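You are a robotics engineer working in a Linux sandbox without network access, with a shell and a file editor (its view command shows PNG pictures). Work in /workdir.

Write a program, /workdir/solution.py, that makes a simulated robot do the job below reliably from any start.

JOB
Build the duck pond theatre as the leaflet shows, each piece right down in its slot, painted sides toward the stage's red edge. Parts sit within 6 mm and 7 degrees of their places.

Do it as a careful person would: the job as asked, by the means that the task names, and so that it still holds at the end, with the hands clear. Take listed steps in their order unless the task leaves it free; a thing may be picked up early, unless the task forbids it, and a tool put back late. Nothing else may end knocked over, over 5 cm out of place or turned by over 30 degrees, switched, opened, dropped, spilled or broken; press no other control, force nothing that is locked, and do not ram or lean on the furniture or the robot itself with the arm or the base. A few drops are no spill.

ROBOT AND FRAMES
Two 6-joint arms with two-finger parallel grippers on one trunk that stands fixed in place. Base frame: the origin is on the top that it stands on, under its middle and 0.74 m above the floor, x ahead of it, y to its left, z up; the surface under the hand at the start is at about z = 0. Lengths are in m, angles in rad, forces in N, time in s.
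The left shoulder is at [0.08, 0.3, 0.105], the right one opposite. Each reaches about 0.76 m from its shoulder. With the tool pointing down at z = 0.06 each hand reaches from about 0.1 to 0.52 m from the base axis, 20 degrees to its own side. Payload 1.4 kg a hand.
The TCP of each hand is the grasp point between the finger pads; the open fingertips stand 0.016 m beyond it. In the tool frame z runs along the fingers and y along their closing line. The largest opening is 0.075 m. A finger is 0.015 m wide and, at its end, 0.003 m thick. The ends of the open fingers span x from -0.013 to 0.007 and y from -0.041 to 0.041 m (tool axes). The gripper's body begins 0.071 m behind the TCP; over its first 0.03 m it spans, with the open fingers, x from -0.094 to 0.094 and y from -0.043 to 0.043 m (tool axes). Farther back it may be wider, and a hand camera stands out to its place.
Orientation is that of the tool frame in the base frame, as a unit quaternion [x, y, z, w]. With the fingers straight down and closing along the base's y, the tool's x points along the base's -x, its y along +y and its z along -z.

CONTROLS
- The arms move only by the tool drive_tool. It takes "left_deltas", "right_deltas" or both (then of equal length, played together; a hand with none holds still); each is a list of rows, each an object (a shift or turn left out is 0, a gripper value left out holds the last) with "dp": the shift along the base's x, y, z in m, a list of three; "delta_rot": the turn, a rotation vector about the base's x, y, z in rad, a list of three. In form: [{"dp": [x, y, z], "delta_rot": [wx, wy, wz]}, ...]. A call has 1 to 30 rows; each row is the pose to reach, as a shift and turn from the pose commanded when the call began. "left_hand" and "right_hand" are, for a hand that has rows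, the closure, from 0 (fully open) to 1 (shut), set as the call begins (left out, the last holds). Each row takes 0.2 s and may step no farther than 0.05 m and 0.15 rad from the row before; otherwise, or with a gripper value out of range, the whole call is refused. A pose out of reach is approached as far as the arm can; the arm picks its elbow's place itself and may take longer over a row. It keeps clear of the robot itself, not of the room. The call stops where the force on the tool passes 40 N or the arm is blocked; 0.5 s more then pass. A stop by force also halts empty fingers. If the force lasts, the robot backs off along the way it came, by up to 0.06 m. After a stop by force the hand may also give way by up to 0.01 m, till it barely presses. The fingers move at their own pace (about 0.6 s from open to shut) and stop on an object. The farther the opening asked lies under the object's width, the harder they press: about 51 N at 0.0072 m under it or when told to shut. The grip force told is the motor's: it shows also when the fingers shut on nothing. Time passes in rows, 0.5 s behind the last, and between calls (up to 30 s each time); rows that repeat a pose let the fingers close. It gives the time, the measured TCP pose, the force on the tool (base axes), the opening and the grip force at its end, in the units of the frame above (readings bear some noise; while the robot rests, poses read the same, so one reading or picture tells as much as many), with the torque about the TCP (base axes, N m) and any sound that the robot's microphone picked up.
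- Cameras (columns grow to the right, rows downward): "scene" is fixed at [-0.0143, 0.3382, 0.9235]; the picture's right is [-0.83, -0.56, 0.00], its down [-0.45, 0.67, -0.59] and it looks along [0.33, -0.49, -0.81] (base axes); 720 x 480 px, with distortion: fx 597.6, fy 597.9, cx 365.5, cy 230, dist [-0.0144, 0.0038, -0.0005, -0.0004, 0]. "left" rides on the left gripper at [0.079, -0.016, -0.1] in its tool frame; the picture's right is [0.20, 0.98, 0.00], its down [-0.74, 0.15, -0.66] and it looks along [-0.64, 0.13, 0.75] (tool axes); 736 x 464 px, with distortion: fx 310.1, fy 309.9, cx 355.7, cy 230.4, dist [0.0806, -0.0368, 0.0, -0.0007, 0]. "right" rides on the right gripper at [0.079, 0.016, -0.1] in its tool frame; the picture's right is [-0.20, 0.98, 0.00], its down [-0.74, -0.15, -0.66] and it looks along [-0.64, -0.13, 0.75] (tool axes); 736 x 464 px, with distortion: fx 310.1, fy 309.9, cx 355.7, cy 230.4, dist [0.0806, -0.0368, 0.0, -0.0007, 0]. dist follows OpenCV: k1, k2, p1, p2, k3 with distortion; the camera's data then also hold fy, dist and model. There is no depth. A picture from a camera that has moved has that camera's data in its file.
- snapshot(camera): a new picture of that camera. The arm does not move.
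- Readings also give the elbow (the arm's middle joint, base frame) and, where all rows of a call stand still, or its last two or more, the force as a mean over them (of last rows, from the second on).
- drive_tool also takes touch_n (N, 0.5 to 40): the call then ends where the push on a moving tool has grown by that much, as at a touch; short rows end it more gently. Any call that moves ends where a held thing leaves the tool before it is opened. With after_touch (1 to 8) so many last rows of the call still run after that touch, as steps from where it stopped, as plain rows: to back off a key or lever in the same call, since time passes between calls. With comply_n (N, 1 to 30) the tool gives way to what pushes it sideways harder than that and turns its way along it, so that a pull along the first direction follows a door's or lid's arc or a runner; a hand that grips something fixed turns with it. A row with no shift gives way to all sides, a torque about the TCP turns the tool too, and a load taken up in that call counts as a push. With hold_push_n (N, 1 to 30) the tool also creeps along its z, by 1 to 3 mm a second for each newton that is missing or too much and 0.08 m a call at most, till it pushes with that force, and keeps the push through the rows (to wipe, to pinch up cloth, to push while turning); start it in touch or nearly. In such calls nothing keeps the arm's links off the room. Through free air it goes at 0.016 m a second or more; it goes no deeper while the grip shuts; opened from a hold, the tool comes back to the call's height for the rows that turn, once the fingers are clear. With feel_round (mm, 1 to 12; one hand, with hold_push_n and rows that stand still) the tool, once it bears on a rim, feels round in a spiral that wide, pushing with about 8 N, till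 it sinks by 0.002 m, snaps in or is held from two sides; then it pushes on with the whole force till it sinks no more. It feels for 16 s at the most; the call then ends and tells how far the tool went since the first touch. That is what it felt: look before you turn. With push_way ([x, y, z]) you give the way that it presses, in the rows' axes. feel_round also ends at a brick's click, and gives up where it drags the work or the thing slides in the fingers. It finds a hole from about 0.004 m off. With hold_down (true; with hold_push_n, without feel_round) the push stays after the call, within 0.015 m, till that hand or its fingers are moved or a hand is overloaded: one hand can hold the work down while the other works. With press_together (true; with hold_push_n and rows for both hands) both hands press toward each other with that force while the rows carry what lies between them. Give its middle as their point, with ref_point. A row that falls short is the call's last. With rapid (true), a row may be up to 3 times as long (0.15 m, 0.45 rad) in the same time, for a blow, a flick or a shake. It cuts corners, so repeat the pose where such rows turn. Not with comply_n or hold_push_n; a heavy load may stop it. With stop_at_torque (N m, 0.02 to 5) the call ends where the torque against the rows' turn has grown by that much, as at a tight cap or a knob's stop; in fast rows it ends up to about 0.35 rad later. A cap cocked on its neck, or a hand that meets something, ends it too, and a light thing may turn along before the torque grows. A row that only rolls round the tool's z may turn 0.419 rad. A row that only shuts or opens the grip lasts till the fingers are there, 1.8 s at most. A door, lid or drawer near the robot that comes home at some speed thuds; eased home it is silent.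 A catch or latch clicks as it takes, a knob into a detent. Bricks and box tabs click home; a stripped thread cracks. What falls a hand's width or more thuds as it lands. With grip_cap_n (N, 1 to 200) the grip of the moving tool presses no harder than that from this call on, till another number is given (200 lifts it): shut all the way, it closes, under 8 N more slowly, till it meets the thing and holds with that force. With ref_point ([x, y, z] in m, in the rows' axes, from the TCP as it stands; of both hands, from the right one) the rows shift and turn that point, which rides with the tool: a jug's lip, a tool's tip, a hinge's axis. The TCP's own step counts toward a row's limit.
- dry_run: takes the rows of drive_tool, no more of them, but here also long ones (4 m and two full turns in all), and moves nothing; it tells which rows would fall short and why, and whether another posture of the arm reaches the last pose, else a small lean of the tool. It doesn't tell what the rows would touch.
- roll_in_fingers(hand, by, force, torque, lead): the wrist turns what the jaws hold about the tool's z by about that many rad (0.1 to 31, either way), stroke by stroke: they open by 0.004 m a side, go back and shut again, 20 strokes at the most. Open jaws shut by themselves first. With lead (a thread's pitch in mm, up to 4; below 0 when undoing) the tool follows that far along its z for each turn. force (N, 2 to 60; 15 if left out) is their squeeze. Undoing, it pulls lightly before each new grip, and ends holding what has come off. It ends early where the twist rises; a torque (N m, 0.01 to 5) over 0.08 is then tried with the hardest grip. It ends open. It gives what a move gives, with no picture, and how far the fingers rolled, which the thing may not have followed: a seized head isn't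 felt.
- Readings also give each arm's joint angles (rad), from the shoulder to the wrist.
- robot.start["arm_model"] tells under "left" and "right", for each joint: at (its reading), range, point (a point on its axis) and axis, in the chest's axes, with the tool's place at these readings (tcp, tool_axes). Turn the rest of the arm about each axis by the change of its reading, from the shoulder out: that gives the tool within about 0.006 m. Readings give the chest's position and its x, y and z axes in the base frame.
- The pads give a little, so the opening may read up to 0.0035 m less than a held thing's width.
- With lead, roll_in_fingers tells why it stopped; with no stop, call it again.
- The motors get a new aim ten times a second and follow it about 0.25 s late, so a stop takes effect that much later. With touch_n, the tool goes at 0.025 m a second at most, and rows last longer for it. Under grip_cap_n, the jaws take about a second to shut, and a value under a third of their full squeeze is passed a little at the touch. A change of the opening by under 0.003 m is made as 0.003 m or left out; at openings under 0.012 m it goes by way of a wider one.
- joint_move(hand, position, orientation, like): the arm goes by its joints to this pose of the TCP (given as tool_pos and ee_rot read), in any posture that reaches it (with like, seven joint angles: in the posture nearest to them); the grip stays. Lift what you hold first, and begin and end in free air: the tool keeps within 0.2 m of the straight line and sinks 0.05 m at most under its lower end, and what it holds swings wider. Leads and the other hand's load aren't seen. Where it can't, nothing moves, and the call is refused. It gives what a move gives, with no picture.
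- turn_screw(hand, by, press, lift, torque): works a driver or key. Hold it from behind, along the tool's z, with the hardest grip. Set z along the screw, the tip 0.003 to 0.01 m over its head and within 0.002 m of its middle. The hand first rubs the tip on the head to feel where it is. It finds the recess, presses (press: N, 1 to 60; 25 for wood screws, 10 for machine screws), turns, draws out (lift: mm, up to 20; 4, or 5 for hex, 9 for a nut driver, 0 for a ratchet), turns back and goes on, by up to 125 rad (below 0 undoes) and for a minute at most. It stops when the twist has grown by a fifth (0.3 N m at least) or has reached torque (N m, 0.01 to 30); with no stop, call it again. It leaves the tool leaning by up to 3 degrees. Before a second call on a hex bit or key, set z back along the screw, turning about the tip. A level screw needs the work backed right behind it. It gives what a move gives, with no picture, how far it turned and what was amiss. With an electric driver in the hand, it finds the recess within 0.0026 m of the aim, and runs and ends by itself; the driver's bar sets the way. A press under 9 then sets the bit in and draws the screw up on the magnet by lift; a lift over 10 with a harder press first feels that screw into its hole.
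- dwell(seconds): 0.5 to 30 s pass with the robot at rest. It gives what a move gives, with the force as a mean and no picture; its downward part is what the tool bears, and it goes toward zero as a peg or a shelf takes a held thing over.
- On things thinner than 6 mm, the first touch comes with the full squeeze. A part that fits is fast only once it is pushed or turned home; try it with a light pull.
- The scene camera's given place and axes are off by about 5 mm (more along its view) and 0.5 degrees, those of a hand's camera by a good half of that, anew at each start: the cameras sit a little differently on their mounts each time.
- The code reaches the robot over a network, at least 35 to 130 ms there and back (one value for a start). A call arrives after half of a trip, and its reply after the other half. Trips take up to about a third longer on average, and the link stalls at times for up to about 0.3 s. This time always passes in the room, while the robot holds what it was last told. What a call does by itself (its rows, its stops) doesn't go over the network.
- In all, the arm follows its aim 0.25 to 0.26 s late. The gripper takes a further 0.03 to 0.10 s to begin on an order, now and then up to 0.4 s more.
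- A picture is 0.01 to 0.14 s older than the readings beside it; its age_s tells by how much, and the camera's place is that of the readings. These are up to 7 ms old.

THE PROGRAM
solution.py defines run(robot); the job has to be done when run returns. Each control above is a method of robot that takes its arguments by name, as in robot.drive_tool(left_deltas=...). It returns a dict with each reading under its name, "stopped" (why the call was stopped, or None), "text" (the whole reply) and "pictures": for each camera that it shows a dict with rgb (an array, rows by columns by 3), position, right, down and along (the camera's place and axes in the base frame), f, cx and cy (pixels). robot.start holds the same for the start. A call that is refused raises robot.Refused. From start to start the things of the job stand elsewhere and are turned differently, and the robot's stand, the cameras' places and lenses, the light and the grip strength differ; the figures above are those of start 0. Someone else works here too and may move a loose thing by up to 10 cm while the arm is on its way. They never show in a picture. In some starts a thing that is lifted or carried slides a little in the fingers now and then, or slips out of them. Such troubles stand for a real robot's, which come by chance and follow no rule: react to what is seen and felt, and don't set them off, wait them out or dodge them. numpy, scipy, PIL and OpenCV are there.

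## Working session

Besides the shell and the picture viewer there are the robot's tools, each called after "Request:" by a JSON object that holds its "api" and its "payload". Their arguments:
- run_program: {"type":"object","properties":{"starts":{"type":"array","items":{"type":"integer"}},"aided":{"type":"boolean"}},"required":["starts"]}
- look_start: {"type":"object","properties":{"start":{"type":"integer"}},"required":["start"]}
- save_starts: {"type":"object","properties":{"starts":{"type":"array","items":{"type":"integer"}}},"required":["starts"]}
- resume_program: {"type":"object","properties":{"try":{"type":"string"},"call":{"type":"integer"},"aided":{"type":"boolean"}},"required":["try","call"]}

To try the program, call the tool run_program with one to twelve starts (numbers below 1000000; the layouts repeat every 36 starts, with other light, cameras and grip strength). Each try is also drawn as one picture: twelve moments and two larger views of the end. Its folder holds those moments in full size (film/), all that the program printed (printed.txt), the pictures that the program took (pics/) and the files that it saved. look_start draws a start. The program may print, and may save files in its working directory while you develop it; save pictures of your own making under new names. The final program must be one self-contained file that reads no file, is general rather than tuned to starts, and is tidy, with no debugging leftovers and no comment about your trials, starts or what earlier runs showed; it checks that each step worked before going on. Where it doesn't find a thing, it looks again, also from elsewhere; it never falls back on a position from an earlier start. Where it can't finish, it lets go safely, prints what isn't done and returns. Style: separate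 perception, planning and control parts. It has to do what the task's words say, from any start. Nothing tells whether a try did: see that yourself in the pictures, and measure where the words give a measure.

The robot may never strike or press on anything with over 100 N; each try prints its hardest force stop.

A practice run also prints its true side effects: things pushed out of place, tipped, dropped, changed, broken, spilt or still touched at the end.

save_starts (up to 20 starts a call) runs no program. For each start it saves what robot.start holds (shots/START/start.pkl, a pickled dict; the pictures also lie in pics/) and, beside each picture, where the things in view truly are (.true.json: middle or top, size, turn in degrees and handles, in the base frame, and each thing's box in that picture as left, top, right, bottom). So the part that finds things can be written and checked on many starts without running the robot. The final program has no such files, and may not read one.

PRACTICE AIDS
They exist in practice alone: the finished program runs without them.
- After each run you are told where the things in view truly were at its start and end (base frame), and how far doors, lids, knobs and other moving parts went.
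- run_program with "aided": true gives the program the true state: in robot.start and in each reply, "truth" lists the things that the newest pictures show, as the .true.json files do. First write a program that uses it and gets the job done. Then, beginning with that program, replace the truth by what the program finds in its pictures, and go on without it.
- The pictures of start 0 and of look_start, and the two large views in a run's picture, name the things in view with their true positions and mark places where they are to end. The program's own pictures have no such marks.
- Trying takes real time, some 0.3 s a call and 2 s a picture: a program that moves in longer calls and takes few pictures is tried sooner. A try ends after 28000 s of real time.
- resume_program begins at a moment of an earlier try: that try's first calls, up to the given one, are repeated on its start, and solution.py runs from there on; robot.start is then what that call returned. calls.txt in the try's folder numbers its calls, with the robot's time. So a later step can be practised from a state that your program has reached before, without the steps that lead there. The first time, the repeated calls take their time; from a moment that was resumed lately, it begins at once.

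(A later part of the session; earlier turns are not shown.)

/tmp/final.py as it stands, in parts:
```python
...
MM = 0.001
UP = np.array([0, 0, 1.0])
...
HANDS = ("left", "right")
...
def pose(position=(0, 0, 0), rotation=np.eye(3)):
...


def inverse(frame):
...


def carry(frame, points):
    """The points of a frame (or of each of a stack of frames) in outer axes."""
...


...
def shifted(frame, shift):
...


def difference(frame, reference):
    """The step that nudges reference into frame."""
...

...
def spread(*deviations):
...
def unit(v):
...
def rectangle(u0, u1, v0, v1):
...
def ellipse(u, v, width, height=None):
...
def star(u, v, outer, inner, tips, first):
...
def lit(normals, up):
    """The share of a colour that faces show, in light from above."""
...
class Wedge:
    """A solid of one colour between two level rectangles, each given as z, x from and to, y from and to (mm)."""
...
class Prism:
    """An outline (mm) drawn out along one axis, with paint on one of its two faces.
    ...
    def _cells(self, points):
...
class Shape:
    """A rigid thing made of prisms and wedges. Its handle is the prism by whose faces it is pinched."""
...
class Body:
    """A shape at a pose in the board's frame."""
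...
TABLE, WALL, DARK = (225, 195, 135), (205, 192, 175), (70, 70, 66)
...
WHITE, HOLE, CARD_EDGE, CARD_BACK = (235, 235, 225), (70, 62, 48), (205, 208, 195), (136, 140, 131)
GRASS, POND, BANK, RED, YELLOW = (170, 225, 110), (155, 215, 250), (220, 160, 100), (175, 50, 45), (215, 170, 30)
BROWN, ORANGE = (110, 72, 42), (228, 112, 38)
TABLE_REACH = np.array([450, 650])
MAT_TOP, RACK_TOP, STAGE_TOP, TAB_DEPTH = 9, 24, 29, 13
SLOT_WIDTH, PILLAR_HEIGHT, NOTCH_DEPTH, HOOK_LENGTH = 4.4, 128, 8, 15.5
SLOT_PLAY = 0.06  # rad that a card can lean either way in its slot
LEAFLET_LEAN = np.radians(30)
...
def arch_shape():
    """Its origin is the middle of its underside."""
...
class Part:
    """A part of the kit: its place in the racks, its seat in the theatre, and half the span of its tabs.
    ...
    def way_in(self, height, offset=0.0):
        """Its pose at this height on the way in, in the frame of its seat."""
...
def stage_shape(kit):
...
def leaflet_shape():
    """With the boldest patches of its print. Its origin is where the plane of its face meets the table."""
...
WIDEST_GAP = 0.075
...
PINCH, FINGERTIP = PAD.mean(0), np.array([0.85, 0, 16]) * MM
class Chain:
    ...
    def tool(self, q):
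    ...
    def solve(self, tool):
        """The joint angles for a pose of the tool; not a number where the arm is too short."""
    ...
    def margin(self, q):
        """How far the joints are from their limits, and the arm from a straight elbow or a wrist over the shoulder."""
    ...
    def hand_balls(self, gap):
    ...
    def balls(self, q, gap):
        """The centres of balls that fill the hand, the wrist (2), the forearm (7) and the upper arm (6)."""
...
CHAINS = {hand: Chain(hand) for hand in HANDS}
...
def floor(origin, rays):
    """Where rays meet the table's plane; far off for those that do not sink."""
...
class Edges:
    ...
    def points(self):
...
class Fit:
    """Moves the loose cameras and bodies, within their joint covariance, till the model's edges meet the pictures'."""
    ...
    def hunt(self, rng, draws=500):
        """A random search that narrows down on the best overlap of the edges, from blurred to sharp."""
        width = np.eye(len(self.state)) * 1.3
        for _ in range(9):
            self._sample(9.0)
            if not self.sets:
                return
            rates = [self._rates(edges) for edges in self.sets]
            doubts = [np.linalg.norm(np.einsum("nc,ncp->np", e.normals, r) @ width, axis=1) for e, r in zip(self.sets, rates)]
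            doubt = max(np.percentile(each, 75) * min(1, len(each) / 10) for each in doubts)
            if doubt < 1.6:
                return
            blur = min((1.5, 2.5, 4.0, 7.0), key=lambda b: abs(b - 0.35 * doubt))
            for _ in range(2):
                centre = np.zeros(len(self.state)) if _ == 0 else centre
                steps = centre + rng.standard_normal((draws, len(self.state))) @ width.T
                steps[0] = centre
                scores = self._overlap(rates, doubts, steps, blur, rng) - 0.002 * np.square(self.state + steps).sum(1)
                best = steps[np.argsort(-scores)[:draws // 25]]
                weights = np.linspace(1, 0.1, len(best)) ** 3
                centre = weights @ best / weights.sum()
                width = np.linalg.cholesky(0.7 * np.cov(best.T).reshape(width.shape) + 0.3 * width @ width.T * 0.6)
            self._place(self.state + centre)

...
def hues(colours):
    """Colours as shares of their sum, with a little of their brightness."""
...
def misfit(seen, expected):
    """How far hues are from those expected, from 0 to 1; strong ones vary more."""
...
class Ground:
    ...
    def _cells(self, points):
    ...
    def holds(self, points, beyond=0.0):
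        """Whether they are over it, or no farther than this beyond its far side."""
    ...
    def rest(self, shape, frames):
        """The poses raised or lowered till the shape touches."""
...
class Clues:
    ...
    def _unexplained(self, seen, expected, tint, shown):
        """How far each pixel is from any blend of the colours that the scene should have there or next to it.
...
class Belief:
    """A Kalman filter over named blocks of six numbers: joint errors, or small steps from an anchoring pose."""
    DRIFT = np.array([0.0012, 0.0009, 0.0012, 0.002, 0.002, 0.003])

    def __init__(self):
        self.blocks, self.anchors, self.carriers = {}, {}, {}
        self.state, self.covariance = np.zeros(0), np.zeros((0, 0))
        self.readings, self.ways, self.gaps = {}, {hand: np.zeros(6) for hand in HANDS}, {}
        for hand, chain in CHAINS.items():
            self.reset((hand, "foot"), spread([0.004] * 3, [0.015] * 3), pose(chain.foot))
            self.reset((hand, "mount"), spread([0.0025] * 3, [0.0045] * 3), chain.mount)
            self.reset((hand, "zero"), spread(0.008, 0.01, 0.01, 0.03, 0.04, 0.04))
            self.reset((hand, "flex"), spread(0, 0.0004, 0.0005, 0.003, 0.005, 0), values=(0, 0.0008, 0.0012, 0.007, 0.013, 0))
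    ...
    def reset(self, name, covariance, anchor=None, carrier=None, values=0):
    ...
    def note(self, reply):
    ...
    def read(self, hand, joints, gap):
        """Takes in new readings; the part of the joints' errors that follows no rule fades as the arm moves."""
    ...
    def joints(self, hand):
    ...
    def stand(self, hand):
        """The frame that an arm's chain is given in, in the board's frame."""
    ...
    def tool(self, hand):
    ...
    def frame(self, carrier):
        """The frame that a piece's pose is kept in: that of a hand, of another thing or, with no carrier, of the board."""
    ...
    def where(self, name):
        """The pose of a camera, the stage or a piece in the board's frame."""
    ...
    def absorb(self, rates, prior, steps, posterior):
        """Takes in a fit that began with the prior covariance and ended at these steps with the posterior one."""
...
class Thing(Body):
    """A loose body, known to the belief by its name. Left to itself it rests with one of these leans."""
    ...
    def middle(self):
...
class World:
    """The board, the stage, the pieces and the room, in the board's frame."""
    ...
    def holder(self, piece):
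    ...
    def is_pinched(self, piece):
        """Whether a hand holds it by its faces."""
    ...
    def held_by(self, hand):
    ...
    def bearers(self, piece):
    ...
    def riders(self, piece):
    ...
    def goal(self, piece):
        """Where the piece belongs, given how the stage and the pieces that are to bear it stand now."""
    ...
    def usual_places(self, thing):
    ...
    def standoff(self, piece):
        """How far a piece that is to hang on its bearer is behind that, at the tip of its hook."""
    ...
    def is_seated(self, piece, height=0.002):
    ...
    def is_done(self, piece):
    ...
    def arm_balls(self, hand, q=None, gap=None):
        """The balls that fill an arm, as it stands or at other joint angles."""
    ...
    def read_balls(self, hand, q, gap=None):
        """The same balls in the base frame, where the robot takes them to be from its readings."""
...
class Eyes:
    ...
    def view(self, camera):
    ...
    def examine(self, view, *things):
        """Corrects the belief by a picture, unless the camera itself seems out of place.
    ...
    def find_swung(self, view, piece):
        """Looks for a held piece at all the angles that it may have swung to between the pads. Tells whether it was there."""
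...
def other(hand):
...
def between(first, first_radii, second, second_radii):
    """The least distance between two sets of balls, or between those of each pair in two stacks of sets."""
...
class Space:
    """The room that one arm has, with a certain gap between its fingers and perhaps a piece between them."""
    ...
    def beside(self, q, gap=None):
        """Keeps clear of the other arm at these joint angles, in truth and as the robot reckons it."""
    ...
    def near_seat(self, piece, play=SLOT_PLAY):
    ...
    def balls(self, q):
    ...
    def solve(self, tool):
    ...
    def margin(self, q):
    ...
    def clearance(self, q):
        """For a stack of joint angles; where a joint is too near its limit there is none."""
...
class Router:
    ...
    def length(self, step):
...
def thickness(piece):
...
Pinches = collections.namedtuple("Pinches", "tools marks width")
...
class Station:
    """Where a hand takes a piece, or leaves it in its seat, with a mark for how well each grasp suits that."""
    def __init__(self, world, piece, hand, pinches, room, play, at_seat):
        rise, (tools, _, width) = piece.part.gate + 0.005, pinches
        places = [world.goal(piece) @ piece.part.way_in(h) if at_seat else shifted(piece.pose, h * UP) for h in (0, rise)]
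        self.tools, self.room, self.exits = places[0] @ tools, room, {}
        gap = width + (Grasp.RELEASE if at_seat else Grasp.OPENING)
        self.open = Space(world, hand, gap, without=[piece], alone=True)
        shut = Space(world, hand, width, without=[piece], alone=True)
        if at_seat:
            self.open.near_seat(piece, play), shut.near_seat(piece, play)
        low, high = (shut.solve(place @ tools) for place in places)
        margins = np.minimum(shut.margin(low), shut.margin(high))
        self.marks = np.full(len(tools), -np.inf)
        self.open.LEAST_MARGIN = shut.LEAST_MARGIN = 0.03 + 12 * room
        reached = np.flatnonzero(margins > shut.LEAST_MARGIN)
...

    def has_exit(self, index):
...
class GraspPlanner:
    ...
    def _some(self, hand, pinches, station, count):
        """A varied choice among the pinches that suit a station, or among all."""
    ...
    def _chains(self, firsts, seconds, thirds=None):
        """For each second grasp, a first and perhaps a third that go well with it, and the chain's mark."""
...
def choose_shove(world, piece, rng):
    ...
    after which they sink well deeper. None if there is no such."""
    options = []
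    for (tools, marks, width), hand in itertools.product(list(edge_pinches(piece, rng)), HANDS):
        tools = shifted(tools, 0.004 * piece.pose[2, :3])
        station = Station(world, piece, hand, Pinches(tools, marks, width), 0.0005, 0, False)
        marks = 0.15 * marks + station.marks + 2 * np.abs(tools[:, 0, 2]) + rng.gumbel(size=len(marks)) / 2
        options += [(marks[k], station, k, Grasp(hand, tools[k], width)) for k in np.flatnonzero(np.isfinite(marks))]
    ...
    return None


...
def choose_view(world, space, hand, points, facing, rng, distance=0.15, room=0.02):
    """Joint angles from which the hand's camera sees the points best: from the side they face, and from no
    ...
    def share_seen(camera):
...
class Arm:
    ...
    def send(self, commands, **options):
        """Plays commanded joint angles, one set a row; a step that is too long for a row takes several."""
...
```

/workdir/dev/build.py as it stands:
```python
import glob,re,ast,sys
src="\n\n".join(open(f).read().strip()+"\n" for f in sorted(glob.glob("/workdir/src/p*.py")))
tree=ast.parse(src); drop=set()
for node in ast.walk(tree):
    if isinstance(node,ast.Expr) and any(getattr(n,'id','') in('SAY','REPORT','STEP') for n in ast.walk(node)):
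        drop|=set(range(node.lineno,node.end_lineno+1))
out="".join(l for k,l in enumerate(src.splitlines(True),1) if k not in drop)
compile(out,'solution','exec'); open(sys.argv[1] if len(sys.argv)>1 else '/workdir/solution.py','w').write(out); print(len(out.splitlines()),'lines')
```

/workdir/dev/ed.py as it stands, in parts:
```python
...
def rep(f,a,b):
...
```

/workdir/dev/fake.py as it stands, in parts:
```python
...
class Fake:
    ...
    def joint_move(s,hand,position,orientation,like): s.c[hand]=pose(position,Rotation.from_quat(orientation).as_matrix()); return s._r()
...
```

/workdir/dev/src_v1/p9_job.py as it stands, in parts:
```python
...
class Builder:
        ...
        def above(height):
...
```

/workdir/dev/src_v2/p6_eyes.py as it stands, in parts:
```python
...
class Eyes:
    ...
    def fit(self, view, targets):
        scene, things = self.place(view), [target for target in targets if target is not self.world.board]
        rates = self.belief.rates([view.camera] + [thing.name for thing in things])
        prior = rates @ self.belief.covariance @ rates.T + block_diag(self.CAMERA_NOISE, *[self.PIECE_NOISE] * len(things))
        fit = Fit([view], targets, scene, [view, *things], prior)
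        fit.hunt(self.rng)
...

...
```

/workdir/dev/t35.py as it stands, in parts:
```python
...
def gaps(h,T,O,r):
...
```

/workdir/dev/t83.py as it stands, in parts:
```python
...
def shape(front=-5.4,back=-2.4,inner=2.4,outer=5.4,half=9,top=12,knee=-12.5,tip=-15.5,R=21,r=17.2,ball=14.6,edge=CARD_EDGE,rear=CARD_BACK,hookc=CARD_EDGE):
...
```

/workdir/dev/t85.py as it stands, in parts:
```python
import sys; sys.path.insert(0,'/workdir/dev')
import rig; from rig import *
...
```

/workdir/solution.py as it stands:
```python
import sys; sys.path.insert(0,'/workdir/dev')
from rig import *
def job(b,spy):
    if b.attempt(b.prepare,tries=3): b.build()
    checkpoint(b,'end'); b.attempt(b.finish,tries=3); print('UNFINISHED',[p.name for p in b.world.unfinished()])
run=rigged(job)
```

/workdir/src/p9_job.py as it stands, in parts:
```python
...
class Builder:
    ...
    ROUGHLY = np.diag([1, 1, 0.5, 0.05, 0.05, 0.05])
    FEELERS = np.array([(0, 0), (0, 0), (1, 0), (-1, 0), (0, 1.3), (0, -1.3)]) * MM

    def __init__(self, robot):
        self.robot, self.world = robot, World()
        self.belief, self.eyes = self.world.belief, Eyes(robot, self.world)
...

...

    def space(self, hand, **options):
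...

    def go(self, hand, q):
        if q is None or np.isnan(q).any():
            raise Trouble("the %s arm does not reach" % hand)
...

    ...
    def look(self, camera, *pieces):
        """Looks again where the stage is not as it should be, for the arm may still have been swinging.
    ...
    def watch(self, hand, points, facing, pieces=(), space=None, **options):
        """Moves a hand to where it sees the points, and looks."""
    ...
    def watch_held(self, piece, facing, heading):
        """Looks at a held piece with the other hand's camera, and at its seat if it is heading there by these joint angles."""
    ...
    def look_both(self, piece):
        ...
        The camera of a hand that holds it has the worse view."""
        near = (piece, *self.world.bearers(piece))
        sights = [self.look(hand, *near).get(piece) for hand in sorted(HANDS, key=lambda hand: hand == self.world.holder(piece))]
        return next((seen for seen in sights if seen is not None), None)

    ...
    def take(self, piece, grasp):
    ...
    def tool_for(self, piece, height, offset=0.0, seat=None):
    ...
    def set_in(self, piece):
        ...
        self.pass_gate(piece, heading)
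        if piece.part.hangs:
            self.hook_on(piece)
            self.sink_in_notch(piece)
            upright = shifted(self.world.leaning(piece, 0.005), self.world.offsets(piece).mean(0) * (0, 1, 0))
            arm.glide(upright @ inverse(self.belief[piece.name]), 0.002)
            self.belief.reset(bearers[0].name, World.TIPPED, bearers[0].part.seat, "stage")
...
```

```bash
cd /workdir; cp -r src dev/src_v10; python3 dev/build.py /tmp/final.py; awk 'length>120' /tmp/final.py | wc -l; for f in src/*.py; do awk -v f=$f 'length>120 && $0 !~ /SAY\(/ {print f":"NR":"length": "$0}' $f; done; cat dev/ed.py
```

```text
2756 lines
96
src/p1_geometry.py:225:125:         colours = self.colours[np.where(painted, self.painting[self._cells(origin + near[:, None] * rays)], odd.astype(int))]
src/p1_geometry.py:232:122:         loops = [(self.outline, self.low[2]), (self.outline, self.high[2])] + [(decal, *painted) for decal in self.decals]
src/p1_geometry.py:233:129:         lines = [(np.r_[a, w], np.r_[b, w], *normals) for loop, w, *normals in loops for a, b in zip(loop, np.roll(loop, -1, 0))]
src/p2_kit.py:63:123:     stalks = [[(12.8, 0), (14.6, 25.8), (-14.6, 25.8), (-12.8, 0)], rectangle(-3.2, 3.2, 20, 44), rectangle(8, 12, 20, 30),
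src/p2_kit.py:71:125:     disc = Prism(star(0, 0, 21, 17.2, 12, 15), (-5.4, -2.4), ORANGE, rim, CARD_BACK, [(ellipse(0, 0, 14.6), (240, 200, 25))])
src/p2_kit.py:89:122:     return Shape([Prism(outline, (-6.5, 6.5), RED, CARD_EDGE, CARD_BACK, [(rectangle(-128, 128, 0, 4), YELLOW)] + stars)])
src/p2_kit.py:96:121:     It goes in leaning forward by so many rad, and so many more for each mm of height, to spare the wrist or a neighbour.
src/p2_kit.py:130:136:         Part("arch", arch_shape(), (162, 0, MAT_TOP), (-84, 0, STAGE_TOP + PILLAR_HEIGHT), 108, 10, 0, ["left pillar", "right pillar"]),
src/p2_kit.py:139:123:         decals += [(rectangle(x - half, x + half, y - size / 2 - rim, y + size / 2 + rim), colour) for x, y, size in slots]
src/p2_kit.py:140:130:     return Shape([Prism(rectangle(-98.5, 98, -130, 130), (MAT_TOP, STAGE_TOP), POND, (110, 95, 65), (140, 48, 42), decals, True)])
src/p3_robot.py:7:127: FINGER = np.array([(16, -4.4, 6.1, 0, 3), (4, -15.6, 6.1, 0, 5), (-5.7, -23.7, 6.1, 0.3, 6.5), (-49.6, -65.5, 6.6, 3.6, 22.9)])
src/p3_robot.py:8:122: FINGER_SHAPES = {side: Shape([Wedge(*np.multiply(pair, (1, 1, 1, side, side)), DARK) for pair in zip(FINGER, FINGER[1:])])
src/p3_robot.py:26:123: PAD = np.array([(x, 0, z) for z, back in ((14.5, -5), (10, -9), (5, -14), (0, -17)) for x in np.linspace(back, 5, 4)]) * MM
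src/p3_robot.py:46:137:         rigid = [(x, *ring) for x in np.linspace(-89, 2, 9) for side in (1, -1) for ring in ((38 * side, -77, 6), (30 * side, -67, 5.5))]
src/p3_robot.py:68:123:         axes = [self.side * turret[..., 2]] + [turret[..., 1]] * 3 + [-self.side * wrist[..., 2], self.side * head[..., 0]]
src/p3_robot.py:94:127:         return np.stack([self.side * yaw, shoulder, elbow, pitch - shoulder - elbow + np.pi / 2, np.pi / 2 - self.side * swing,
src/p3_robot.py:100:121:         out = (self.SHOULDER + self.UPPER * np.sin(q[..., 1]) + self.FORE[0] * np.sin(fore) - self.FORE[2] * np.cos(fore)
src/p4_edges.py:93:122:     colours = np.where((np.abs(floor(origin, rays)[:, :2]) < TABLE_REACH * MM).all(1)[:, None], TABLE, WALL).astype(float)
src/p4_edges.py:152:138:         self.clarity = np.clip([(close.max((1, 2)) - 40) / 50, (250 - close.min((1, 2))) / 25, (self.heights - 0.1) / 0.15], 0, 1).prod(0)
src/p4_edges.py:220:126:             doubts = [np.linalg.norm(np.einsum("nc,ncp->np", e.normals, r) @ width, axis=1) for e, r in zip(self.sets, rates)]
src/p4b_finder.py:15:127:     return np.minimum(np.linalg.norm(seen - expected, axis=-1) / (0.07 + 0.36 * np.linalg.norm(expected[..., :3], axis=-1)), 1)
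src/p4b_finder.py:35:151:         patches += [(eye + far * ray, area * side, colour) for far, ray, colour in zip(reach, rays, colours / lit(side[None], UP)) if np.isfinite(far)]
src/p4b_finder.py:40:124:     """How high the table and what lies on it are between the robot's feet and the leaflet, and how they look from above."""
src/p4b_finder.py:51:126:         return np.clip(np.rint((points[..., :2] - self.CORNER) / self.CELL).astype(int), 0, self.SIZE - 1) @ (self.SIZE[1], 1)
src/p4b_finder.py:55:128:         return ((points[..., :2] > self.CORNER) & (points[..., :2] < self.CORNER + self.CELL * self.SIZE + (beyond, 0))).all(-1)
src/p4b_finder.py:91:123:         shown = np.isinf(view.cover[::self.STRIDE, ::self.STRIDE].ravel()) & ground.holds(floor(self.eye, self.rays), 0.15)
src/p4b_finder.py:95:129:         self.gains = shown * (self._unexplained(seen, expected, tint, shown) - misfit(hues(seen), hues(palette * tint)[:, None]))
src/p4b_finder.py:102:131:         usual = hues(np.array([np.median(area, 0) if len(area) > 1500 else colour * tint for area, colour in zip(areas, palette)]))
src/p4b_finder.py:103:149:         low, high = (spread_out(usual[kinds].reshape(*self.size[::-1], 4), np.ones((3, 3))).reshape(-1, 4) for spread_out in (cv2.erode, cv2.dilate))
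src/p4b_finder.py:141:124:         odds = np.maximum(clues.gains.reshape(2, self.shaded, -1).max(0), 0) ** 2 * np.bincount(self.kinds)[:, None] + 1e-12
src/p4b_finder.py:159:126:             frames = pose(frames[:, :3, 3] + steps[:, :3], Rotation.from_rotvec(steps[:, 3:]).as_matrix() @ frames[:, :3, :3])
src/p5_belief.py:26:127:             self.reset((hand, "flex"), spread(0, 0.0004, 0.0005, 0.003, 0.005, 0), values=(0, 0.0008, 0.0012, 0.007, 0.013, 0))
src/p5_belief.py:27:121:             self.reset((hand, "play"), spread(0.001, 0, 0, 0.0015, 0.0015, 0.001), values=(0.002, 0, 0, 0.001, 0.001, 0))
src/p5_belief.py:91:123:         """The frame that a piece's pose is kept in: that of a hand, of another thing or, with no carrier, of the board."""
src/p5_belief.py:138:122:         """A piece that hangs free in a hand has this plane of it midway between the pads, whatever was thought before."""
src/p6_eyes.py:32:123:         self.stage, self.leaflet = Thing("stage", stage_shape(kit), [0]), Thing("leaflet", leaflet_shape(), [LEAFLET_LEAN])
src/p6_eyes.py:33:130:         self.pieces = {part.name: Thing(part.name, part.shape, [np.pi / 2, -np.pi / 2] + [0] * part.stands, part) for part in kit}
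src/p6_eyes.py:57:140:         racked = thing.part and not thing.part.stands and (np.abs(difference(thing.pose, thing.part.rack)) < [0.008] * 3 + [0.15] * 3).all()
src/p6_eyes.py:63:126:         turns = spread(0, 0, 0, *(2 * shift / np.linalg.norm((thing.shape.high - thing.shape.low) * (1 - np.eye(3)), axis=1)))
src/p6_eyes.py:100:125:         return [rider for rider in self.pieces.values() if self.belief.carriers[rider.name] == piece.name and not rider.lost]
src/p6_eyes.py:124:130:             self.belief.reset(thing.name, self.TIPPED, inverse(self.belief.frame(thing.part.carrier)) @ frame, thing.part.carrier)
src/p6_eyes.py:136:134:         return carry(inverse(self.belief.where(piece.part.rests_on[0])) @ self.belief.where(piece.name), (0, 0, -HOOK_LENGTH * MM))[0]
src/p6_eyes.py:139:121:         """What a camera should see while the piece goes in: the piece here and in its seat, and the two ends of that."""
src/p6_eyes.py:141:132:         ends = itertools.product([-0.012], np.add.outer((-span, span), (-0.005, 0.005)).ravel(), np.array([2, 4, 6, 8]) * MM - drop)
src/p6_eyes.py:162:133:         return sorted((piece for piece in self.pieces.values() if not self.is_done(piece)), key=lambda piece: not self.holder(piece))
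src/p6_eyes.py:175:127:         return carry(belief.stand(hand), CHAINS[hand].balls(belief.joints(hand) if q is None else q, gap or belief.gaps[hand]))
src/p6_eyes.py:217:126:         rates, covariance = self.belief.rates([view.camera] + [thing.name for thing in things]), self.belief.covariance.copy()
src/p6_eyes.py:241:134:             if count > (60 if target is self.world.stage else 20) and share < (0.85 if loose and self.world.holder(target) else 0.68):
src/p6_eyes.py:260:121:             if (board in sight or stage in sight) and not (board in seen or (stage in seen and stage not in best.jolts)):
src/p6_eyes.py:280:124:             fit = Fit(views, [thing], scene + [thing], [thing], rates @ self.belief.covariance @ rates.T + self.PIECE_NOISE)
src/p6_eyes.py:292:122:         places = world.usual_places(thing) + (finder.proposals(thing.rests, 0.06 * bool(thing.part), 4) if finder else [])
src/p6_eyes.py:293:122:         best = max(itertools.starmap(trial, itertools.product(places, (0.003, 0.007))), key=lambda finding: finding.merit)
src/p6_eyes.py:301:126:         """Looks for a held piece at all the angles that it may have swung to between the pads. Tells whether it was there."""
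src/p6_eyes.py:332:138:             self.belief.absorb(np.eye(len(self.belief.state))[self.belief.blocks[name]], prior, best.root @ best.state, best.covariance())
src/p7_plan.py:41:122:         self.world, self.hand, self.chain, self.gap, self.stand = world, hand, CHAINS[hand], gap, world.belief.stand(hand)
src/p7_plan.py:51:125:         self.rivals.append((self.world.arm_balls(other(self.hand), q, gap), self.world.read_balls(other(self.hand), q, gap)))
src/p7_plan.py:84:129:                 reckoned = between(self.world.read_balls(self.hand, q[near], self.gap), self.chain.radii, read, self.chain.berth)
src/p7_plan.py:143:138:             gains = self.space.clearance(nodes) + 0.1 * self.space.tool(nodes)[:, 2, 3] + 0.04 * np.minimum(self.space.margin(nodes), 0.3)
src/p7_plan.py:161:125:                 node = branch[-1] + (aim - branch[-1]) * min(1, self.rng.uniform(0.04, 0.16) / self.length(aim - branch[-1]))
src/p7_plan.py:190:130:         return (np.zeros(3), np.eye(3)[0]) if self.by_faces else (carry(self.tool, FINGERTIP), unit(self.tool[:3, 1] * (0, 1, 1)))
src/p7_plan.py:228:139:     return Pinches(np.concatenate([pinches.tools @ lean for lean in leans]), (pinches.marks - [[1], [0], [0], [1]]).ravel(), pinches.width)
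src/p7_plan.py:248:139:         marks = 100 * facing[first, second] - 120 * abs(middle[1]) + 600 * np.minimum(bites, 0.008) - 6 * np.abs(skews) - 3 * np.abs(tilts)
src/p7_plan.py:257:122:         places = [world.goal(piece) @ piece.part.way_in(h) if at_seat else shifted(piece.pose, h * UP) for h in (0, rise)]
src/p7_plan.py:273:133:             self.marks[batch] = np.where(least > room, 7 * np.minimum(margins[batch], 0.2) + 400 * np.minimum(least, 0.005), -np.inf)
src/p7_plan.py:286:135:     return world.is_pinched(piece) and np.isfinite(Station(world, piece, world.holder(piece), held, -0.0015, SLOT_PLAY, True).marks[0])
src/p7_plan.py:306:128:                        between(giver.balls(q[0]), radii, taker.balls(q[1]), berth), between(read[0], radii, read[1], berth)], 0)
src/p7_plan.py:310:132:                            alone=True).beside(rival[k], max(give.open_gap, take.open_gap)) for grasp, rival in zip(grasps, q[::-1])]
src/p7_plan.py:323:130:     a, b = (np.array([carry(g.tool, CHAINS[g.hand].hand_balls(g.open_gap)[few]) for g in grasps]) for grasps in (firsts, seconds))
src/p7_plan.py:342:131:                    for both in [np.minimum(starts[hand].marks, self.goals[hand].marks)] for k in np.flatnonzero(np.isfinite(both))]
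src/p7_plan.py:357:139:                              self._some(hand, pinches, self.station(hand, pinches, at_seat=False), 400 // len(choices))] for hand in HANDS}
src/p7_plan.py:360:142:         long = (chain for hand in firsts for chain in self._chains(firsts[hand], self._some(other(hand), self.faces, None, 300), lasts[hand]))
src/p7_plan.py:362:140:             chains = (grasps for _, grasps in sorted(chains, key=lambda chain: -chain[0]) if grasps[0].has_exit() and grasps[-1].has_exit())
src/p7_plan.py:390:135:         return [(mark, (first, second, *third)) for mark, second, first, *third in zip(marks, seconds, *partners) if np.isfinite(mark)]
src/p7_plan.py:468:126:     order = order[(space.margin(space.solve(tools[order])) > 0.15) & (np.abs(tools[order, :2, 3]) < (0.25, 0.5)).all(1)][:600]
src/p7_plan.py:481:145:         return np.minimum(1.05 - np.abs(slopes[..., 0]), np.minimum(slopes[..., 1] + 0.68, 0.6 * np.abs(slopes[..., 0]) - 0.05 - slopes[..., 1]))
src/p7_plan.py:497:131:         scores = np.log(np.maximum(offsets @ unit(np.asarray(facing, float)), 1e-3) / lengths) - np.abs(np.log(lengths / distance))
src/p7_plan.py:503:128:         best = sorted(best + [(scores[k] + 3 * share_seen(cameras[k]), q[k]) for k in order], key=lambda option: -option[0])[:5]
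src/p8_control.py:60:131:             self.belief.note(self.robot.joint_move(hand=self.hand, position=tool[:3, 3].tolist(), like=np.insert(q, 2, 0).tolist(),
src/p8_control.py:92:127:         self.send([self.command] * rows, grip_cap_n=force, **{self.hand + "_hand": float(np.clip(1 - gap / WIDEST_GAP, 0, 1))})
src/p9_job.py:72:121:         """Looks at the theatre from one side to see how these pieces stand in it. Tells of each whether it was there."""
src/p9_job.py:80:123:             sight[piece] = self.eyes.examine(view, piece, *self.world.bearers(piece), *self.world.riders(piece)).get(piece)
src/p9_job.py:98:123:         spots = itertools.cycle([thing.middle * (1, 1, 0), *itertools.product((0.14, -0.04, -0.2), (-0.25, 0, 0.25), [0])])
src/p9_job.py:112:140:             hand = min(hands, key=lambda hand: abs(self.belief.stand(hand)[1, 3] + CHAINS[hand].foot[1] - points[:, 1].mean() - 0.2 * side))
src/p9_job.py:114:124:             self.watch(hand, points, (-0.7, side, 1), distance=0.26 if thing.lost else np.clip(size, 0.17, 0.26), room=0.03)
src/p9_job.py:120:122:         """Finds the board and parks the arms. Where the fixed camera does not show it well, the hands look from above."""
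src/p9_job.py:129:135:                 self.go(hand, choose_view(self.world, self.space(hand), hand, self.world.stage.outline(20), UP, self.rng, 0.36, 0.039))
src/p9_job.py:144:139:             for (x, y), (u, v), distance in (((0.03, 0.12), (-0.3, 0.2), 0.33), ((0, 0), (0, 1), 0.25), ((0.03, 0.2), (-0.8, -0.3), 0.25)):
src/p9_job.py:166:127:         """Looks at a held piece with the other hand's camera, and at its seat if it is heading there by these joint angles."""
src/p9_job.py:172:142:         return self.watch(hand, points, piece.pose[:3, :3] @ facing, (piece, *self.world.bearers(piece)), space, distance=distance).get(piece)
src/p9_job.py:179:124:             if self.watch_held(piece, facing, heading) or slide > 0.01 and self.eyes.find_swung(self.eyes.last_view, piece):
src/p9_job.py:188:129:         sights = [self.look(hand, *near).get(piece) for hand in sorted(HANDS, key=lambda hand: hand == self.world.holder(piece))]
src/p9_job.py:305:130:         q = space.solve(np.array([self.tool_for(piece, part.gate + rise, part.offset) for rise in np.arange(0.006, 0.06, 0.004)]))
src/p9_job.py:306:121:         room = np.where(np.minimum.accumulate(yielding.clearance(q)) > -0.002, np.minimum(space.clearance(q), 0.022), -1)
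src/p9_job.py:361:126:                 self.belief.reset(bearer.name, World.TIPPED if piece.part.hangs else World.IN_SLOT, bearer.part.seat, "stage")
src/p9_job.py:420:129:         home = self.world.standoff(piece) > -0.0045 if piece.part.hangs else self.world.is_seated(piece, piece.part.gate - 0.003)
src/p9_job.py:474:124:         """Takes a piece. One that has to be taken by its edges may first be slid to where the fingers get a better hold."""
def sub(f,a,b,new):
    f='/workdir/src/'+f; s=open(f).read(); i=s.index(a); j=s.index(b,i+1) if b else len(s); open(f,'w').write(s[:i]+new+s[j:])
def rep(f,a,b):
    f='/workdir/src/'+f; s=open(f).read(); assert s.count(a)==1,(s.count(a),a); open(f,'w').write(s.replace(a,b))
```

```bash
cd /workdir; cat > dev/unused.py <<'E'
import ast,sys,collections
src=open(sys.argv[1]).read(); tree=ast.parse(src)
loads=collections.Counter()
for n in ast.walk(tree):
    if isinstance(n,ast.Name) and isinstance(n.ctx,ast.Load): loads[n.id]+=1
    if isinstance(n,ast.Attribute) and isinstance(n.ctx,ast.Load): loads[n.attr]+=1
for n in ast.walk(tree):
    if isinstance(n,(ast.FunctionDef,ast.ClassDef)) and not loads[n.name] and not n.name.startswith('__'): print('unused def',n.name,n.lineno)
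    if isinstance(n,ast.Attribute) and isinstance(n.ctx,ast.Store) and not loads[n.attr]: print('unused attr',n.attr,n.lineno)
    if isinstance(n,(ast.Import,ast.ImportFrom)):
        for a in n.names:
            if not loads[a.asname or a.name]: print('unused import',a.name)
    if isinstance(n,(ast.Module,ast.ClassDef)):
        for s in n.body:
            if isinstance(s,ast.Assign):
                for m in ast.walk(s):
                    if isinstance(m,ast.Name) and isinstance(m.ctx,ast.Store) and not loads[m.id]: print('unused const',m.id,m.lineno)
    if isinstance(n,ast.FunctionDef):
        l={m.id for m in ast.walk(n) if isinstance(m,ast.Name) and isinstance(m.ctx,ast.Load)}
        s={m.id for m in ast.walk(n) if isinstance(m,ast.Name) and isinstance(m.ctx,ast.Store)}|{a.arg for a in n.args.args}
        for x in s-l-{'_','self'}: print('unused local',n.name,x,n.lineno)
import builtins
defined={n.name for n in ast.walk(tree) if isinstance(n,(ast.FunctionDef,ast.ClassDef))}|{n.id for n in ast.walk(tree) if isinstance(n,ast.Name) and isinstance(n.ctx,ast.Store)}|{a.arg for n in ast.walk(tree) if isinstance(n,ast.arguments) for a in n.args+n.kwonlyargs+[x for x in (n.vararg,n.kwarg) if x]}|{(a.asname or a.name) for n in ast.walk(tree) if isinstance(n,(ast.Import,ast.ImportFrom)) for a in n.names}|{n.name for n in ast.walk(tree) if isinstance(n,ast.ExceptHandler)}|set(dir(builtins))
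for n in ast.walk(tree):
    if isinstance(n,ast.Name) and n.id not in defined: print('undefined',n.id,n.lineno)
E
python3 dev/unused.py /tmp/final.py; cat dev/rig.py | head -80; python3 --version
```

```text
unused def run 2750
"""dev harness: logs calls, draws fits"""
import lib
from lib import *
import traceback
class Spy:
    def __init__(s,robot): s.r=robot; s.Refused=robot.Refused; s.start=robot.start; s.n=0; s.log=[]; s.last=robot.start; s.b=None; s.t=0; s.pics={}
    def __getattr__(s,name):
        def call(**kw):
            t=time.time(); r=getattr(s.r,name)(**kw); s.n+=1; s.t+=time.time()-t
            if name!='snapshot':
                s.last=r
                if r.get('stopped') or 'out of reach' in r['text']: both('!!',s.n,name,r.get('stopped'),[l for l in r['text'].split('\n') if ':' not in l[:24]])
            else:
                s.pics[kw['camera']]=(s.n,r['pictures'][kw['camera']]); os.makedirs('fits',exist_ok=True); cv2.imwrite('fits/%04d.png'%s.n,r['pictures'][kw['camera']]['rgb'][...,::-1],[16,1])
            s.log.append((name,kw,{k:v for k,v in r.items() if k not in('pictures','text')})); return r
        return call
S=dict(spy=None,views=[],quiet=False)
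def log(*a,flush=True):
    with open('full.txt','a') as f: print(*a,file=f)
def both(*a,**k):
    log(*a); print(*a,**k)
lib.print=both
def SAY(tag,*a):
    log('  [%d] %s'%(S['spy'].n,tag),*[np.array2string(x*1000,precision=1) if isinstance(x,np.ndarray) and x.shape==(6,) and i==0 else np.array2string(x,precision=1) if isinstance(x,np.ndarray) else x for i,x in enumerate(a)],flush=True)
def REPORT(fit,attempt):
    spy=S['spy']; v=fit.views[0]; b=spy.b; n=spy.pics[v.camera][0]
    sup=[fit.support(t) for t in fit.targets]; d=(fit.root@fit.state).reshape(-1,6)*1000
    txt='%d %s %s'%(n,v.camera,' '.join('%s:%d/%.2f'%(getattr(t,'name','b')[:5],*x) for t,x in zip(fit.targets,sup)))
    if getattr(fit,'jolts',None): txt+=' J:'+','.join(t.name[:5] for t in fit.jolts)
    log('    look',txt,' '.join(np.array2string(x,precision=1).replace('  ',' ') for x in d))
    os.makedirs('fits',exist_ok=True)
    if not os.path.exists('fits/%04d.jpg'%n): cv2.imwrite('fits/%04d.jpg'%n,draw(v,fit.sets,2,flip=v.camera!='scene',text=txt,hid=True)[...,::-1],[1,75])
    be=b.belief; pic=spy.pics[v.camera][1]
    S['views'].append(dict(n=n,merit=getattr(fit,'merit',0),camera=v.camera,pose=v.pose.copy(),sup=sup,readings=dict(be.readings),gaps=dict(be.gaps),ways={k:x.copy() for k,x in be.ways.items()},
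        commands={h:a.command for h,a in b.arms.items()},pieces={k:p.pose.copy() for k,p in b.world.pieces.items()},stage=b.world.stage.pose.copy(),carriers=dict(be.carriers),targets=[getattr(t,'name',None) for t in fit.targets],
        tools={h:be.tool(h) for h in HANDS} if 'board' in be.blocks else None,pic={k:x for k,x in pic.items() if k!='rgb'}))
lib.SAY=SAY; lib.REPORT=REPORT
def rigged(job):
    def run(robot):
        spy=S['spy']=Spy(robot); t=time.time()
        try:
            spy.b=b=Builder(spy); job(b,spy)
        except Exception: traceback.print_exc(file=sys.stdout)
        finally:
            print('calls',spy.n,'real %.0f'%(time.time()-t),'in calls %.0f'%spy.t,'cpu %.0f'%time.process_time(),'MB',__import__('resource').getrusage(0).ru_maxrss//1024)
            pickle.dump(dict(log=spy.log,views=S['views']),open('log.pkl','wb'))
    return run
def folder(run,st='*'): return sorted(glob.glob('/workdir/runs/%03d_start%s'%(run,st)))[0]
class Pic(dict):
    def __missing__(s,k):
        if k!='rgb': raise KeyError(k)
        return cv2.imread(s.path)[...,::-1]
def load(run,st='*'):
    f=folder(run,st); d=pickle.load(open(f+'/log.pkl','rb'))
    for v in d['views']:
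        if 'rgb' in v['pic']: v['pic']['rgb']=cv2.imdecode(v['pic']['rgb'],1)
        else: v['pic']=Pic(v['pic']); v['pic'].path=f+'/fits/%04d.png'%v['n']
    return d
def checkpoint(b,tag):
    os.makedirs('state',exist_ok=True)
    pickle.dump(dict(belief=b.belief.__dict__,lost={p.name:p.lost for p in b.world.things},arms={h:(a.command,a.extra,a.adrift,a.way_back) for h,a in b.arms.items()}),open('state/%04d.pkl'%S['spy'].n,'wb'))
    log('== [%d] %s t=%.0f cpu=%.0f'%(S['spy'].n,tag,S['spy'].last['time_s'],time.process_time()),flush=True)
    pickle.dump(dict(log=S['spy'].log,views=S['views']),open('log.pkl','wb'))
def restore(b,run,st,n):
    d=pickle.load(open(folder(run,st)+'/state/%04d.pkl'%n,'rb')); b.belief.__dict__.update(d['belief'])
    for p in b.world.things: p.lost=d['lost'][p.name]
    for h,a in b.arms.items(): a.command,a.extra,a.adrift,a.way_back=d['arms'][h]
    b.world.update()
def STEP(b,p):
    S['width']=thickness(p); checkpoint(b,p.name)
    if S['spy'].n>S.get('limit',900): raise SystemError('call limit')
lib.STEP=STEP
Python 3.13.15
```

```bash
cd /workdir; cat > dev/wrap1.py <<'E'
import collections,textwrap
R=collections.defaultdict(list)
def w(f,n,text,count=1): R[f].append((n,count,textwrap.dedent(text).strip('\n')))
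f='p1_geometry'
w(f,225,'''
painting = self.painting[self._cells(origin + near[:, None] * rays)]
colours = self.colours[np.where(painted, painting, odd.astype(int))]''')
w(f,232,'''
loops = [(self.outline, self.low[2]), (self.outline, self.high[2])]
loops += [(decal, *painted) for decal in self.decals]''')
w(f,233,'''
lines = [(np.r_[a, w], np.r_[b, w], *normals)
         for loop, w, *normals in loops for a, b in zip(loop, np.roll(loop, -1, 0))]''')
f='p2_kit'
w(f,63,'''
stalks = [[(12.8, 0), (14.6, 25.8), (-14.6, 25.8), (-12.8, 0)],
          rectangle(-3.2, 3.2, 20, 44), rectangle(8, 12, 20, 30), rectangle(-12, -8, 20, 30)]''',2)
w(f,71,'''
face = (ellipse(0, 0, 14.6), (240, 200, 25))
disc = Prism(star(0, 0, 21, 17.2, 12, 15), (-5.4, -2.4), ORANGE, rim, CARD_BACK, [face])''')
w(f,89,'''
band = (rectangle(-128, 128, 0, 4), YELLOW)
return Shape([Prism(outline, (-6.5, 6.5), RED, CARD_EDGE, CARD_BACK, [band] + stars)])''')
w(f,96,'''
It goes in leaning forward by so many rad, and so many more for each mm of height, to spare the wrist
or a neighbour.''')
w(f,130,'''
Part("arch", arch_shape(), (162, 0, MAT_TOP), (-84, 0, STAGE_TOP + PILLAR_HEIGHT), 108, 10, 0,
     ["left pillar", "right pillar"]),''')
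w(f,139,'''
decals += [(rectangle(x - half, x + half, y - size / 2 - rim, y + size / 2 + rim), colour)
           for x, y, size in slots]''')
w(f,140,'''
outline, side, front = rectangle(-98.5, 98, -130, 130), (110, 95, 65), (140, 48, 42)
return Shape([Prism(outline, (MAT_TOP, STAGE_TOP), POND, side, front, decals, flat=True)])''')
f='p3_robot'
w(f,7,'''
FINGER = np.array([(16, -4.4, 6.1, 0, 3), (4, -15.6, 6.1, 0, 5), (-5.7, -23.7, 6.1, 0.3, 6.5),
                   (-49.6, -65.5, 6.6, 3.6, 22.9)])''')
w(f,8,'''
FINGER_SHAPES = {side: Shape([Wedge(*np.multiply(pair, (1, 1, 1, side, side)), DARK)
                              for pair in zip(FINGER, FINGER[1:])]) for side in (1, -1)}''',2)
w(f,26,'''
PAD = MM * np.array([(x, 0, z) for z, back in ((14.5, -5), (10, -9), (5, -14), (0, -17))
                     for x in np.linspace(back, 5, 4)])''')
w(f,46,'''
rigid = [(x, *ring) for x in np.linspace(-89, 2, 9) for side in (1, -1)
         for ring in ((38 * side, -77, 6), (30 * side, -67, 5.5))]''')
w(f,68,'''
axes = [self.side * turret[..., 2], turret[..., 1], turret[..., 1], turret[..., 1],
        -self.side * wrist[..., 2], self.side * head[..., 0]]''')
w(f,94,'''
roll = np.arctan2(rest[..., 2, 1], rest[..., 1, 1])
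return np.stack([self.side * yaw, shoulder, elbow, pitch - shoulder - elbow + np.pi / 2,
                 np.pi / 2 - self.side * swing, self.side * roll], -1)''',2)
w(f,100,'''
out = (self.SHOULDER + self.UPPER * np.sin(q[..., 1]) + self.FORE[0] * np.sin(fore)
       - self.FORE[2] * np.cos(fore) + self.WRIST * np.sin(fore + q[..., 3]))''',2)
f='p4_edges'
w(f,93,'''
on_table = (np.abs(floor(origin, rays)[:, :2]) < TABLE_REACH * MM).all(1)
colours = np.where(on_table[:, None], TABLE, WALL).astype(float)''')
w(f,152,'''
bright, unglared = (close.max((1, 2)) - 40) / 50, (250 - close.min((1, 2))) / 25
self.clarity = np.clip([bright, unglared, (self.heights - 0.1) / 0.15], 0, 1).prod(0)''')
w(f,220,'''
doubts = [np.linalg.norm(np.einsum("nc,ncp->np", edges.normals, rate) @ width, axis=1)
          for edges, rate in zip(self.sets, rates)]''')
f='p4b_finder'
w(f,15,'''
tolerance = 0.07 + 0.36 * np.linalg.norm(expected[..., :3], axis=-1)
return np.minimum(np.linalg.norm(seen - expected, axis=-1) / tolerance, 1)''')
w(f,35,'''
patches += [(eye + far * ray, area * side, colour)
            for far, ray, colour in zip(reach, rays, colours / lit(side[None], UP)) if np.isfinite(far)]''')
w(f,40,'''
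"""The table and what lies on it between the robot's feet and the leaflet: heights, and the look from above."""''')
w(f,51,'''
cells = np.rint((points[..., :2] - self.CORNER) / self.CELL).astype(int)
return np.clip(cells, 0, self.SIZE - 1) @ (self.SIZE[1], 1)''')
w(f,55,'''
far = self.CORNER + self.CELL * self.SIZE + (beyond, 0)
return ((points[..., :2] > self.CORNER) & (points[..., :2] < far)).all(-1)''')
w(f,91,'''
shown = np.isinf(view.cover[::self.STRIDE, ::self.STRIDE].ravel())
shown &= ground.holds(floor(self.eye, self.rays), 0.15)''')
w(f,95,'''
unexplained = self._unexplained(seen, expected, tint, shown)
self.gains = shown * (unexplained - misfit(hues(seen), hues(palette * tint)[:, None]))''')
w(f,102,'''
usual = [np.median(area, 0) if len(area) > 1500 else colour * tint for area, colour in zip(areas, palette)]
image = hues(np.array(usual))[kinds].reshape(*self.size[::-1], 4)
low, high = (spread_out(image, np.ones((3, 3))).reshape(-1, 4) for spread_out in (cv2.erode, cv2.dilate))''',2)
w(f,141,'''
gains = np.maximum(clues.gains.reshape(2, self.shaded, -1).max(0), 0)
odds = gains ** 2 * np.bincount(self.kinds)[:, None] + 1e-12''')
w(f,159,'''
turns = Rotation.from_rotvec(steps[:, 3:]).as_matrix()
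frames = pose(frames[:, :3, 3] + steps[:, :3], turns @ frames[:, :3, :3])''')
f='p5_belief'
w(f,26,'''
self.reset((hand, "flex"), spread(0, 0.0004, 0.0005, 0.003, 0.005, 0), values=self.FLEX)''')
w(f,27,'''
self.reset((hand, "play"), spread(0.001, 0, 0, 0.0015, 0.0015, 0.001), values=self.PLAY)''')
w(f,91,'''
"""The frame that a piece's pose is kept in: that of a hand, of another thing or else of the board."""''')
w(f,138,'''
"""A piece that hangs free in a hand has this plane of it midway between the pads."""''')
f='p6_eyes'
w(f,32,'''
self.stage = Thing("stage", stage_shape(kit), [0])
self.leaflet = Thing("leaflet", leaflet_shape(), [LEAFLET_LEAN])''')
w(f,33,'''
self.pieces = {part.name: Thing(part.name, part.shape, [np.pi / 2, -np.pi / 2] + [0] * part.stands, part)
               for part in kit}''')
w(f,57,'''
racked = (thing.part and not thing.part.stands
          and (np.abs(difference(thing.pose, thing.part.rack)) < [0.008] * 3 + [0.15] * 3).all())''')
w(f,63,'''
levers = np.linalg.norm((thing.shape.high - thing.shape.low) * (1 - np.eye(3)), axis=1)
turns = spread(0, 0, 0, *(2 * shift / levers))''')
w(f,100,'''
return [rider for rider in self.pieces.values()
        if self.belief.carriers[rider.name] == piece.name and not rider.lost]''')
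w(f,124,'''
carrier = thing.part.carrier
self.belief.reset(thing.name, self.TIPPED, inverse(self.belief.frame(carrier)) @ frame, carrier)''')
w(f,136,'''
on_bearer = inverse(self.belief.where(piece.part.rests_on[0])) @ self.belief.where(piece.name)
return carry(on_bearer, (0, 0, -HOOK_LENGTH * MM))[0]''')
w(f,139,'''
"""What a camera should see while the piece goes in: the piece here and in its seat, and the ends of that."""''')
w(f,141,'''
across, heights = np.add.outer((-span, span), (-0.005, 0.005)).ravel(), np.array([2, 4, 6, 8]) * MM - drop
ends = itertools.product([-0.012], across, heights)''')
w(f,162,'''
pieces = [piece for piece in self.pieces.values() if not self.is_done(piece)]
return sorted(pieces, key=lambda piece: not self.holder(piece))''')
w(f,174,'''
q = self.belief.joints(hand) if q is None else q
return carry(self.belief.stand(hand), CHAINS[hand].balls(q, gap or self.belief.gaps[hand]))''',2)
w(f,217,'''
rates = self.belief.rates([view.camera] + [thing.name for thing in things])
covariance = self.belief.covariance.copy()''')
w(f,241,'''
enough = 60 if target is self.world.stage else 20
good = 0.85 if loose and self.world.holder(target) else 0.68
if count > enough and share < good:''')
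w(f,260,'''
anchored = board in seen or (stage in seen and stage not in best.jolts)
if (board in sight or stage in sight) and not anchored:''')
w(f,280,'''
prior = rates @ self.belief.covariance @ rates.T + self.PIECE_NOISE
fit = Fit(views, [thing], scene + [thing], [thing], prior)''')
w(f,292,'''
proposals = finder.proposals(thing.rests, 0.06 * bool(thing.part), 4) if finder else []
guesses = itertools.product(world.usual_places(thing) + proposals, (0.003, 0.007))
best = max(itertools.starmap(trial, guesses), key=lambda finding: finding.merit)''',2)
w(f,301,'''
"""Looks for a held piece at all the angles that it may have swung to. Tells whether it was there."""''')
w(f,332,'''
rates = np.eye(len(self.belief.state))[self.belief.blocks[name]]
self.belief.absorb(rates, prior, best.root @ best.state, best.covariance())''')
f='p7_plan'
w(f,41,'''
self.world, self.hand, self.gap = world, hand, gap
self.chain, self.stand = CHAINS[hand], world.belief.stand(hand)''')
w(f,51,'''
rival = other(self.hand)
self.rivals.append((self.world.arm_balls(rival, q, gap), self.world.read_balls(rival, q, gap)))''')
w(f,84,'''
own = self.world.read_balls(self.hand, q[near], self.gap)
reckoned = between(own, self.chain.radii, read, self.chain.berth)''')
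w(f,143,'''
gains = (self.space.clearance(nodes) + 0.1 * self.space.tool(nodes)[:, 2, 3]
         + 0.04 * np.minimum(self.space.margin(nodes), 0.3))''')
w(f,161,'''
step = aim - branch[-1]
node = branch[-1] + step * min(1, self.rng.uniform(0.04, 0.16) / self.length(step))''')
w(f,190,'''
if self.by_faces:
    return np.zeros(3), np.eye(3)[0]
return carry(self.tool, FINGERTIP), unit(self.tool[:3, 1] * (0, 1, 1))''')
w(f,228,'''
marks = (pinches.marks - [[1], [0], [0], [1]]).ravel()
return Pinches(np.concatenate([pinches.tools @ lean for lean in leans]), marks, pinches.width)''')
w(f,248,'''
marks = (100 * facing[first, second] - 120 * abs(middle[1]) + 600 * np.minimum(bites, 0.008)
         - 6 * np.abs(skews) - 3 * np.abs(tilts))''')
w(f,257,'''
places = [world.goal(piece) @ piece.part.way_in(height) if at_seat else shifted(piece.pose, height * UP)
          for height in (0, rise)]''')
w(f,273,'''
marks = 7 * np.minimum(margins[batch], 0.2) + 400 * np.minimum(least, 0.005)
self.marks[batch] = np.where(least > room, marks, -np.inf)''')
w(f,285,'''
if not world.is_pinched(piece):
    return False
held = Pinches(inverse(world.belief[piece.name])[None], 0, thickness(piece))
return np.isfinite(Station(world, piece, world.holder(piece), held, -0.0015, SLOT_PLAY, True).marks[0])''',2)
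w(f,306,'''
between(giver.balls(q[0]), radii, taker.balls(q[1]), berth),
between(read[0], radii, read[1], berth)], 0)''')
w(f,309,'''
offered, widest = [Body(piece.shape, frames[k])], max(give.open_gap, take.open_gap)
sides = [Space(world, grasp.hand, grasp.open_gap, without=[piece], extra=offered, alone=True)
         .beside(rival[k], widest) for grasp, rival in zip(grasps, q[::-1])]''',2)
w(f,323,'''
a, b = (np.array([carry(grasp.tool, CHAINS[grasp.hand].hand_balls(grasp.open_gap)[few]) for grasp in grasps])
        for grasps in (firsts, seconds))''')
w(f,341,'''
options = []
for hand, start in starts.items():
    marks = self.faces.marks + np.minimum(start.marks, self.goals[hand].marks)
    options += [(marks[k], hand, k) for k in np.flatnonzero(np.isfinite(marks))]''',2)
w(f,356,'''
firsts = {hand: [] for hand in HANDS}
for hand, pinches in itertools.product(HANDS, choices):
    station = self.station(hand, pinches, at_seat=False)
    firsts[hand] += self._some(hand, pinches, station, 400 // len(choices))''',2)
w(f,360,'''
long = (chain for hand in firsts
        for chain in self._chains(firsts[hand], self._some(other(hand), self.faces, None, 300), lasts[hand]))''')
w(f,362,'''
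chains = (grasps for _, grasps in sorted(chains, key=lambda chain: -chain[0])
          if grasps[0].has_exit() and grasps[-1].has_exit())''')
w(f,390,'''
return [(mark, (first, second, *third))
        for mark, second, first, *third in zip(marks, seconds, *partners) if np.isfinite(mark)]''')
w(f,468,'''
on_table = (np.abs(tools[order, :2, 3]) < (0.25, 0.5)).all(1)
order = order[(space.margin(space.solve(tools[order])) > 0.15) & on_table][:600]''')
w(f,480,'''
x, y = np.moveaxis(local[..., :2] / np.maximum(local[..., 2:], 1e-3), -1, 0)
return np.minimum(1.05 - np.abs(x), np.minimum(y + 0.68, 0.6 * np.abs(x) - 0.05 - y))''',2)
w(f,497,'''
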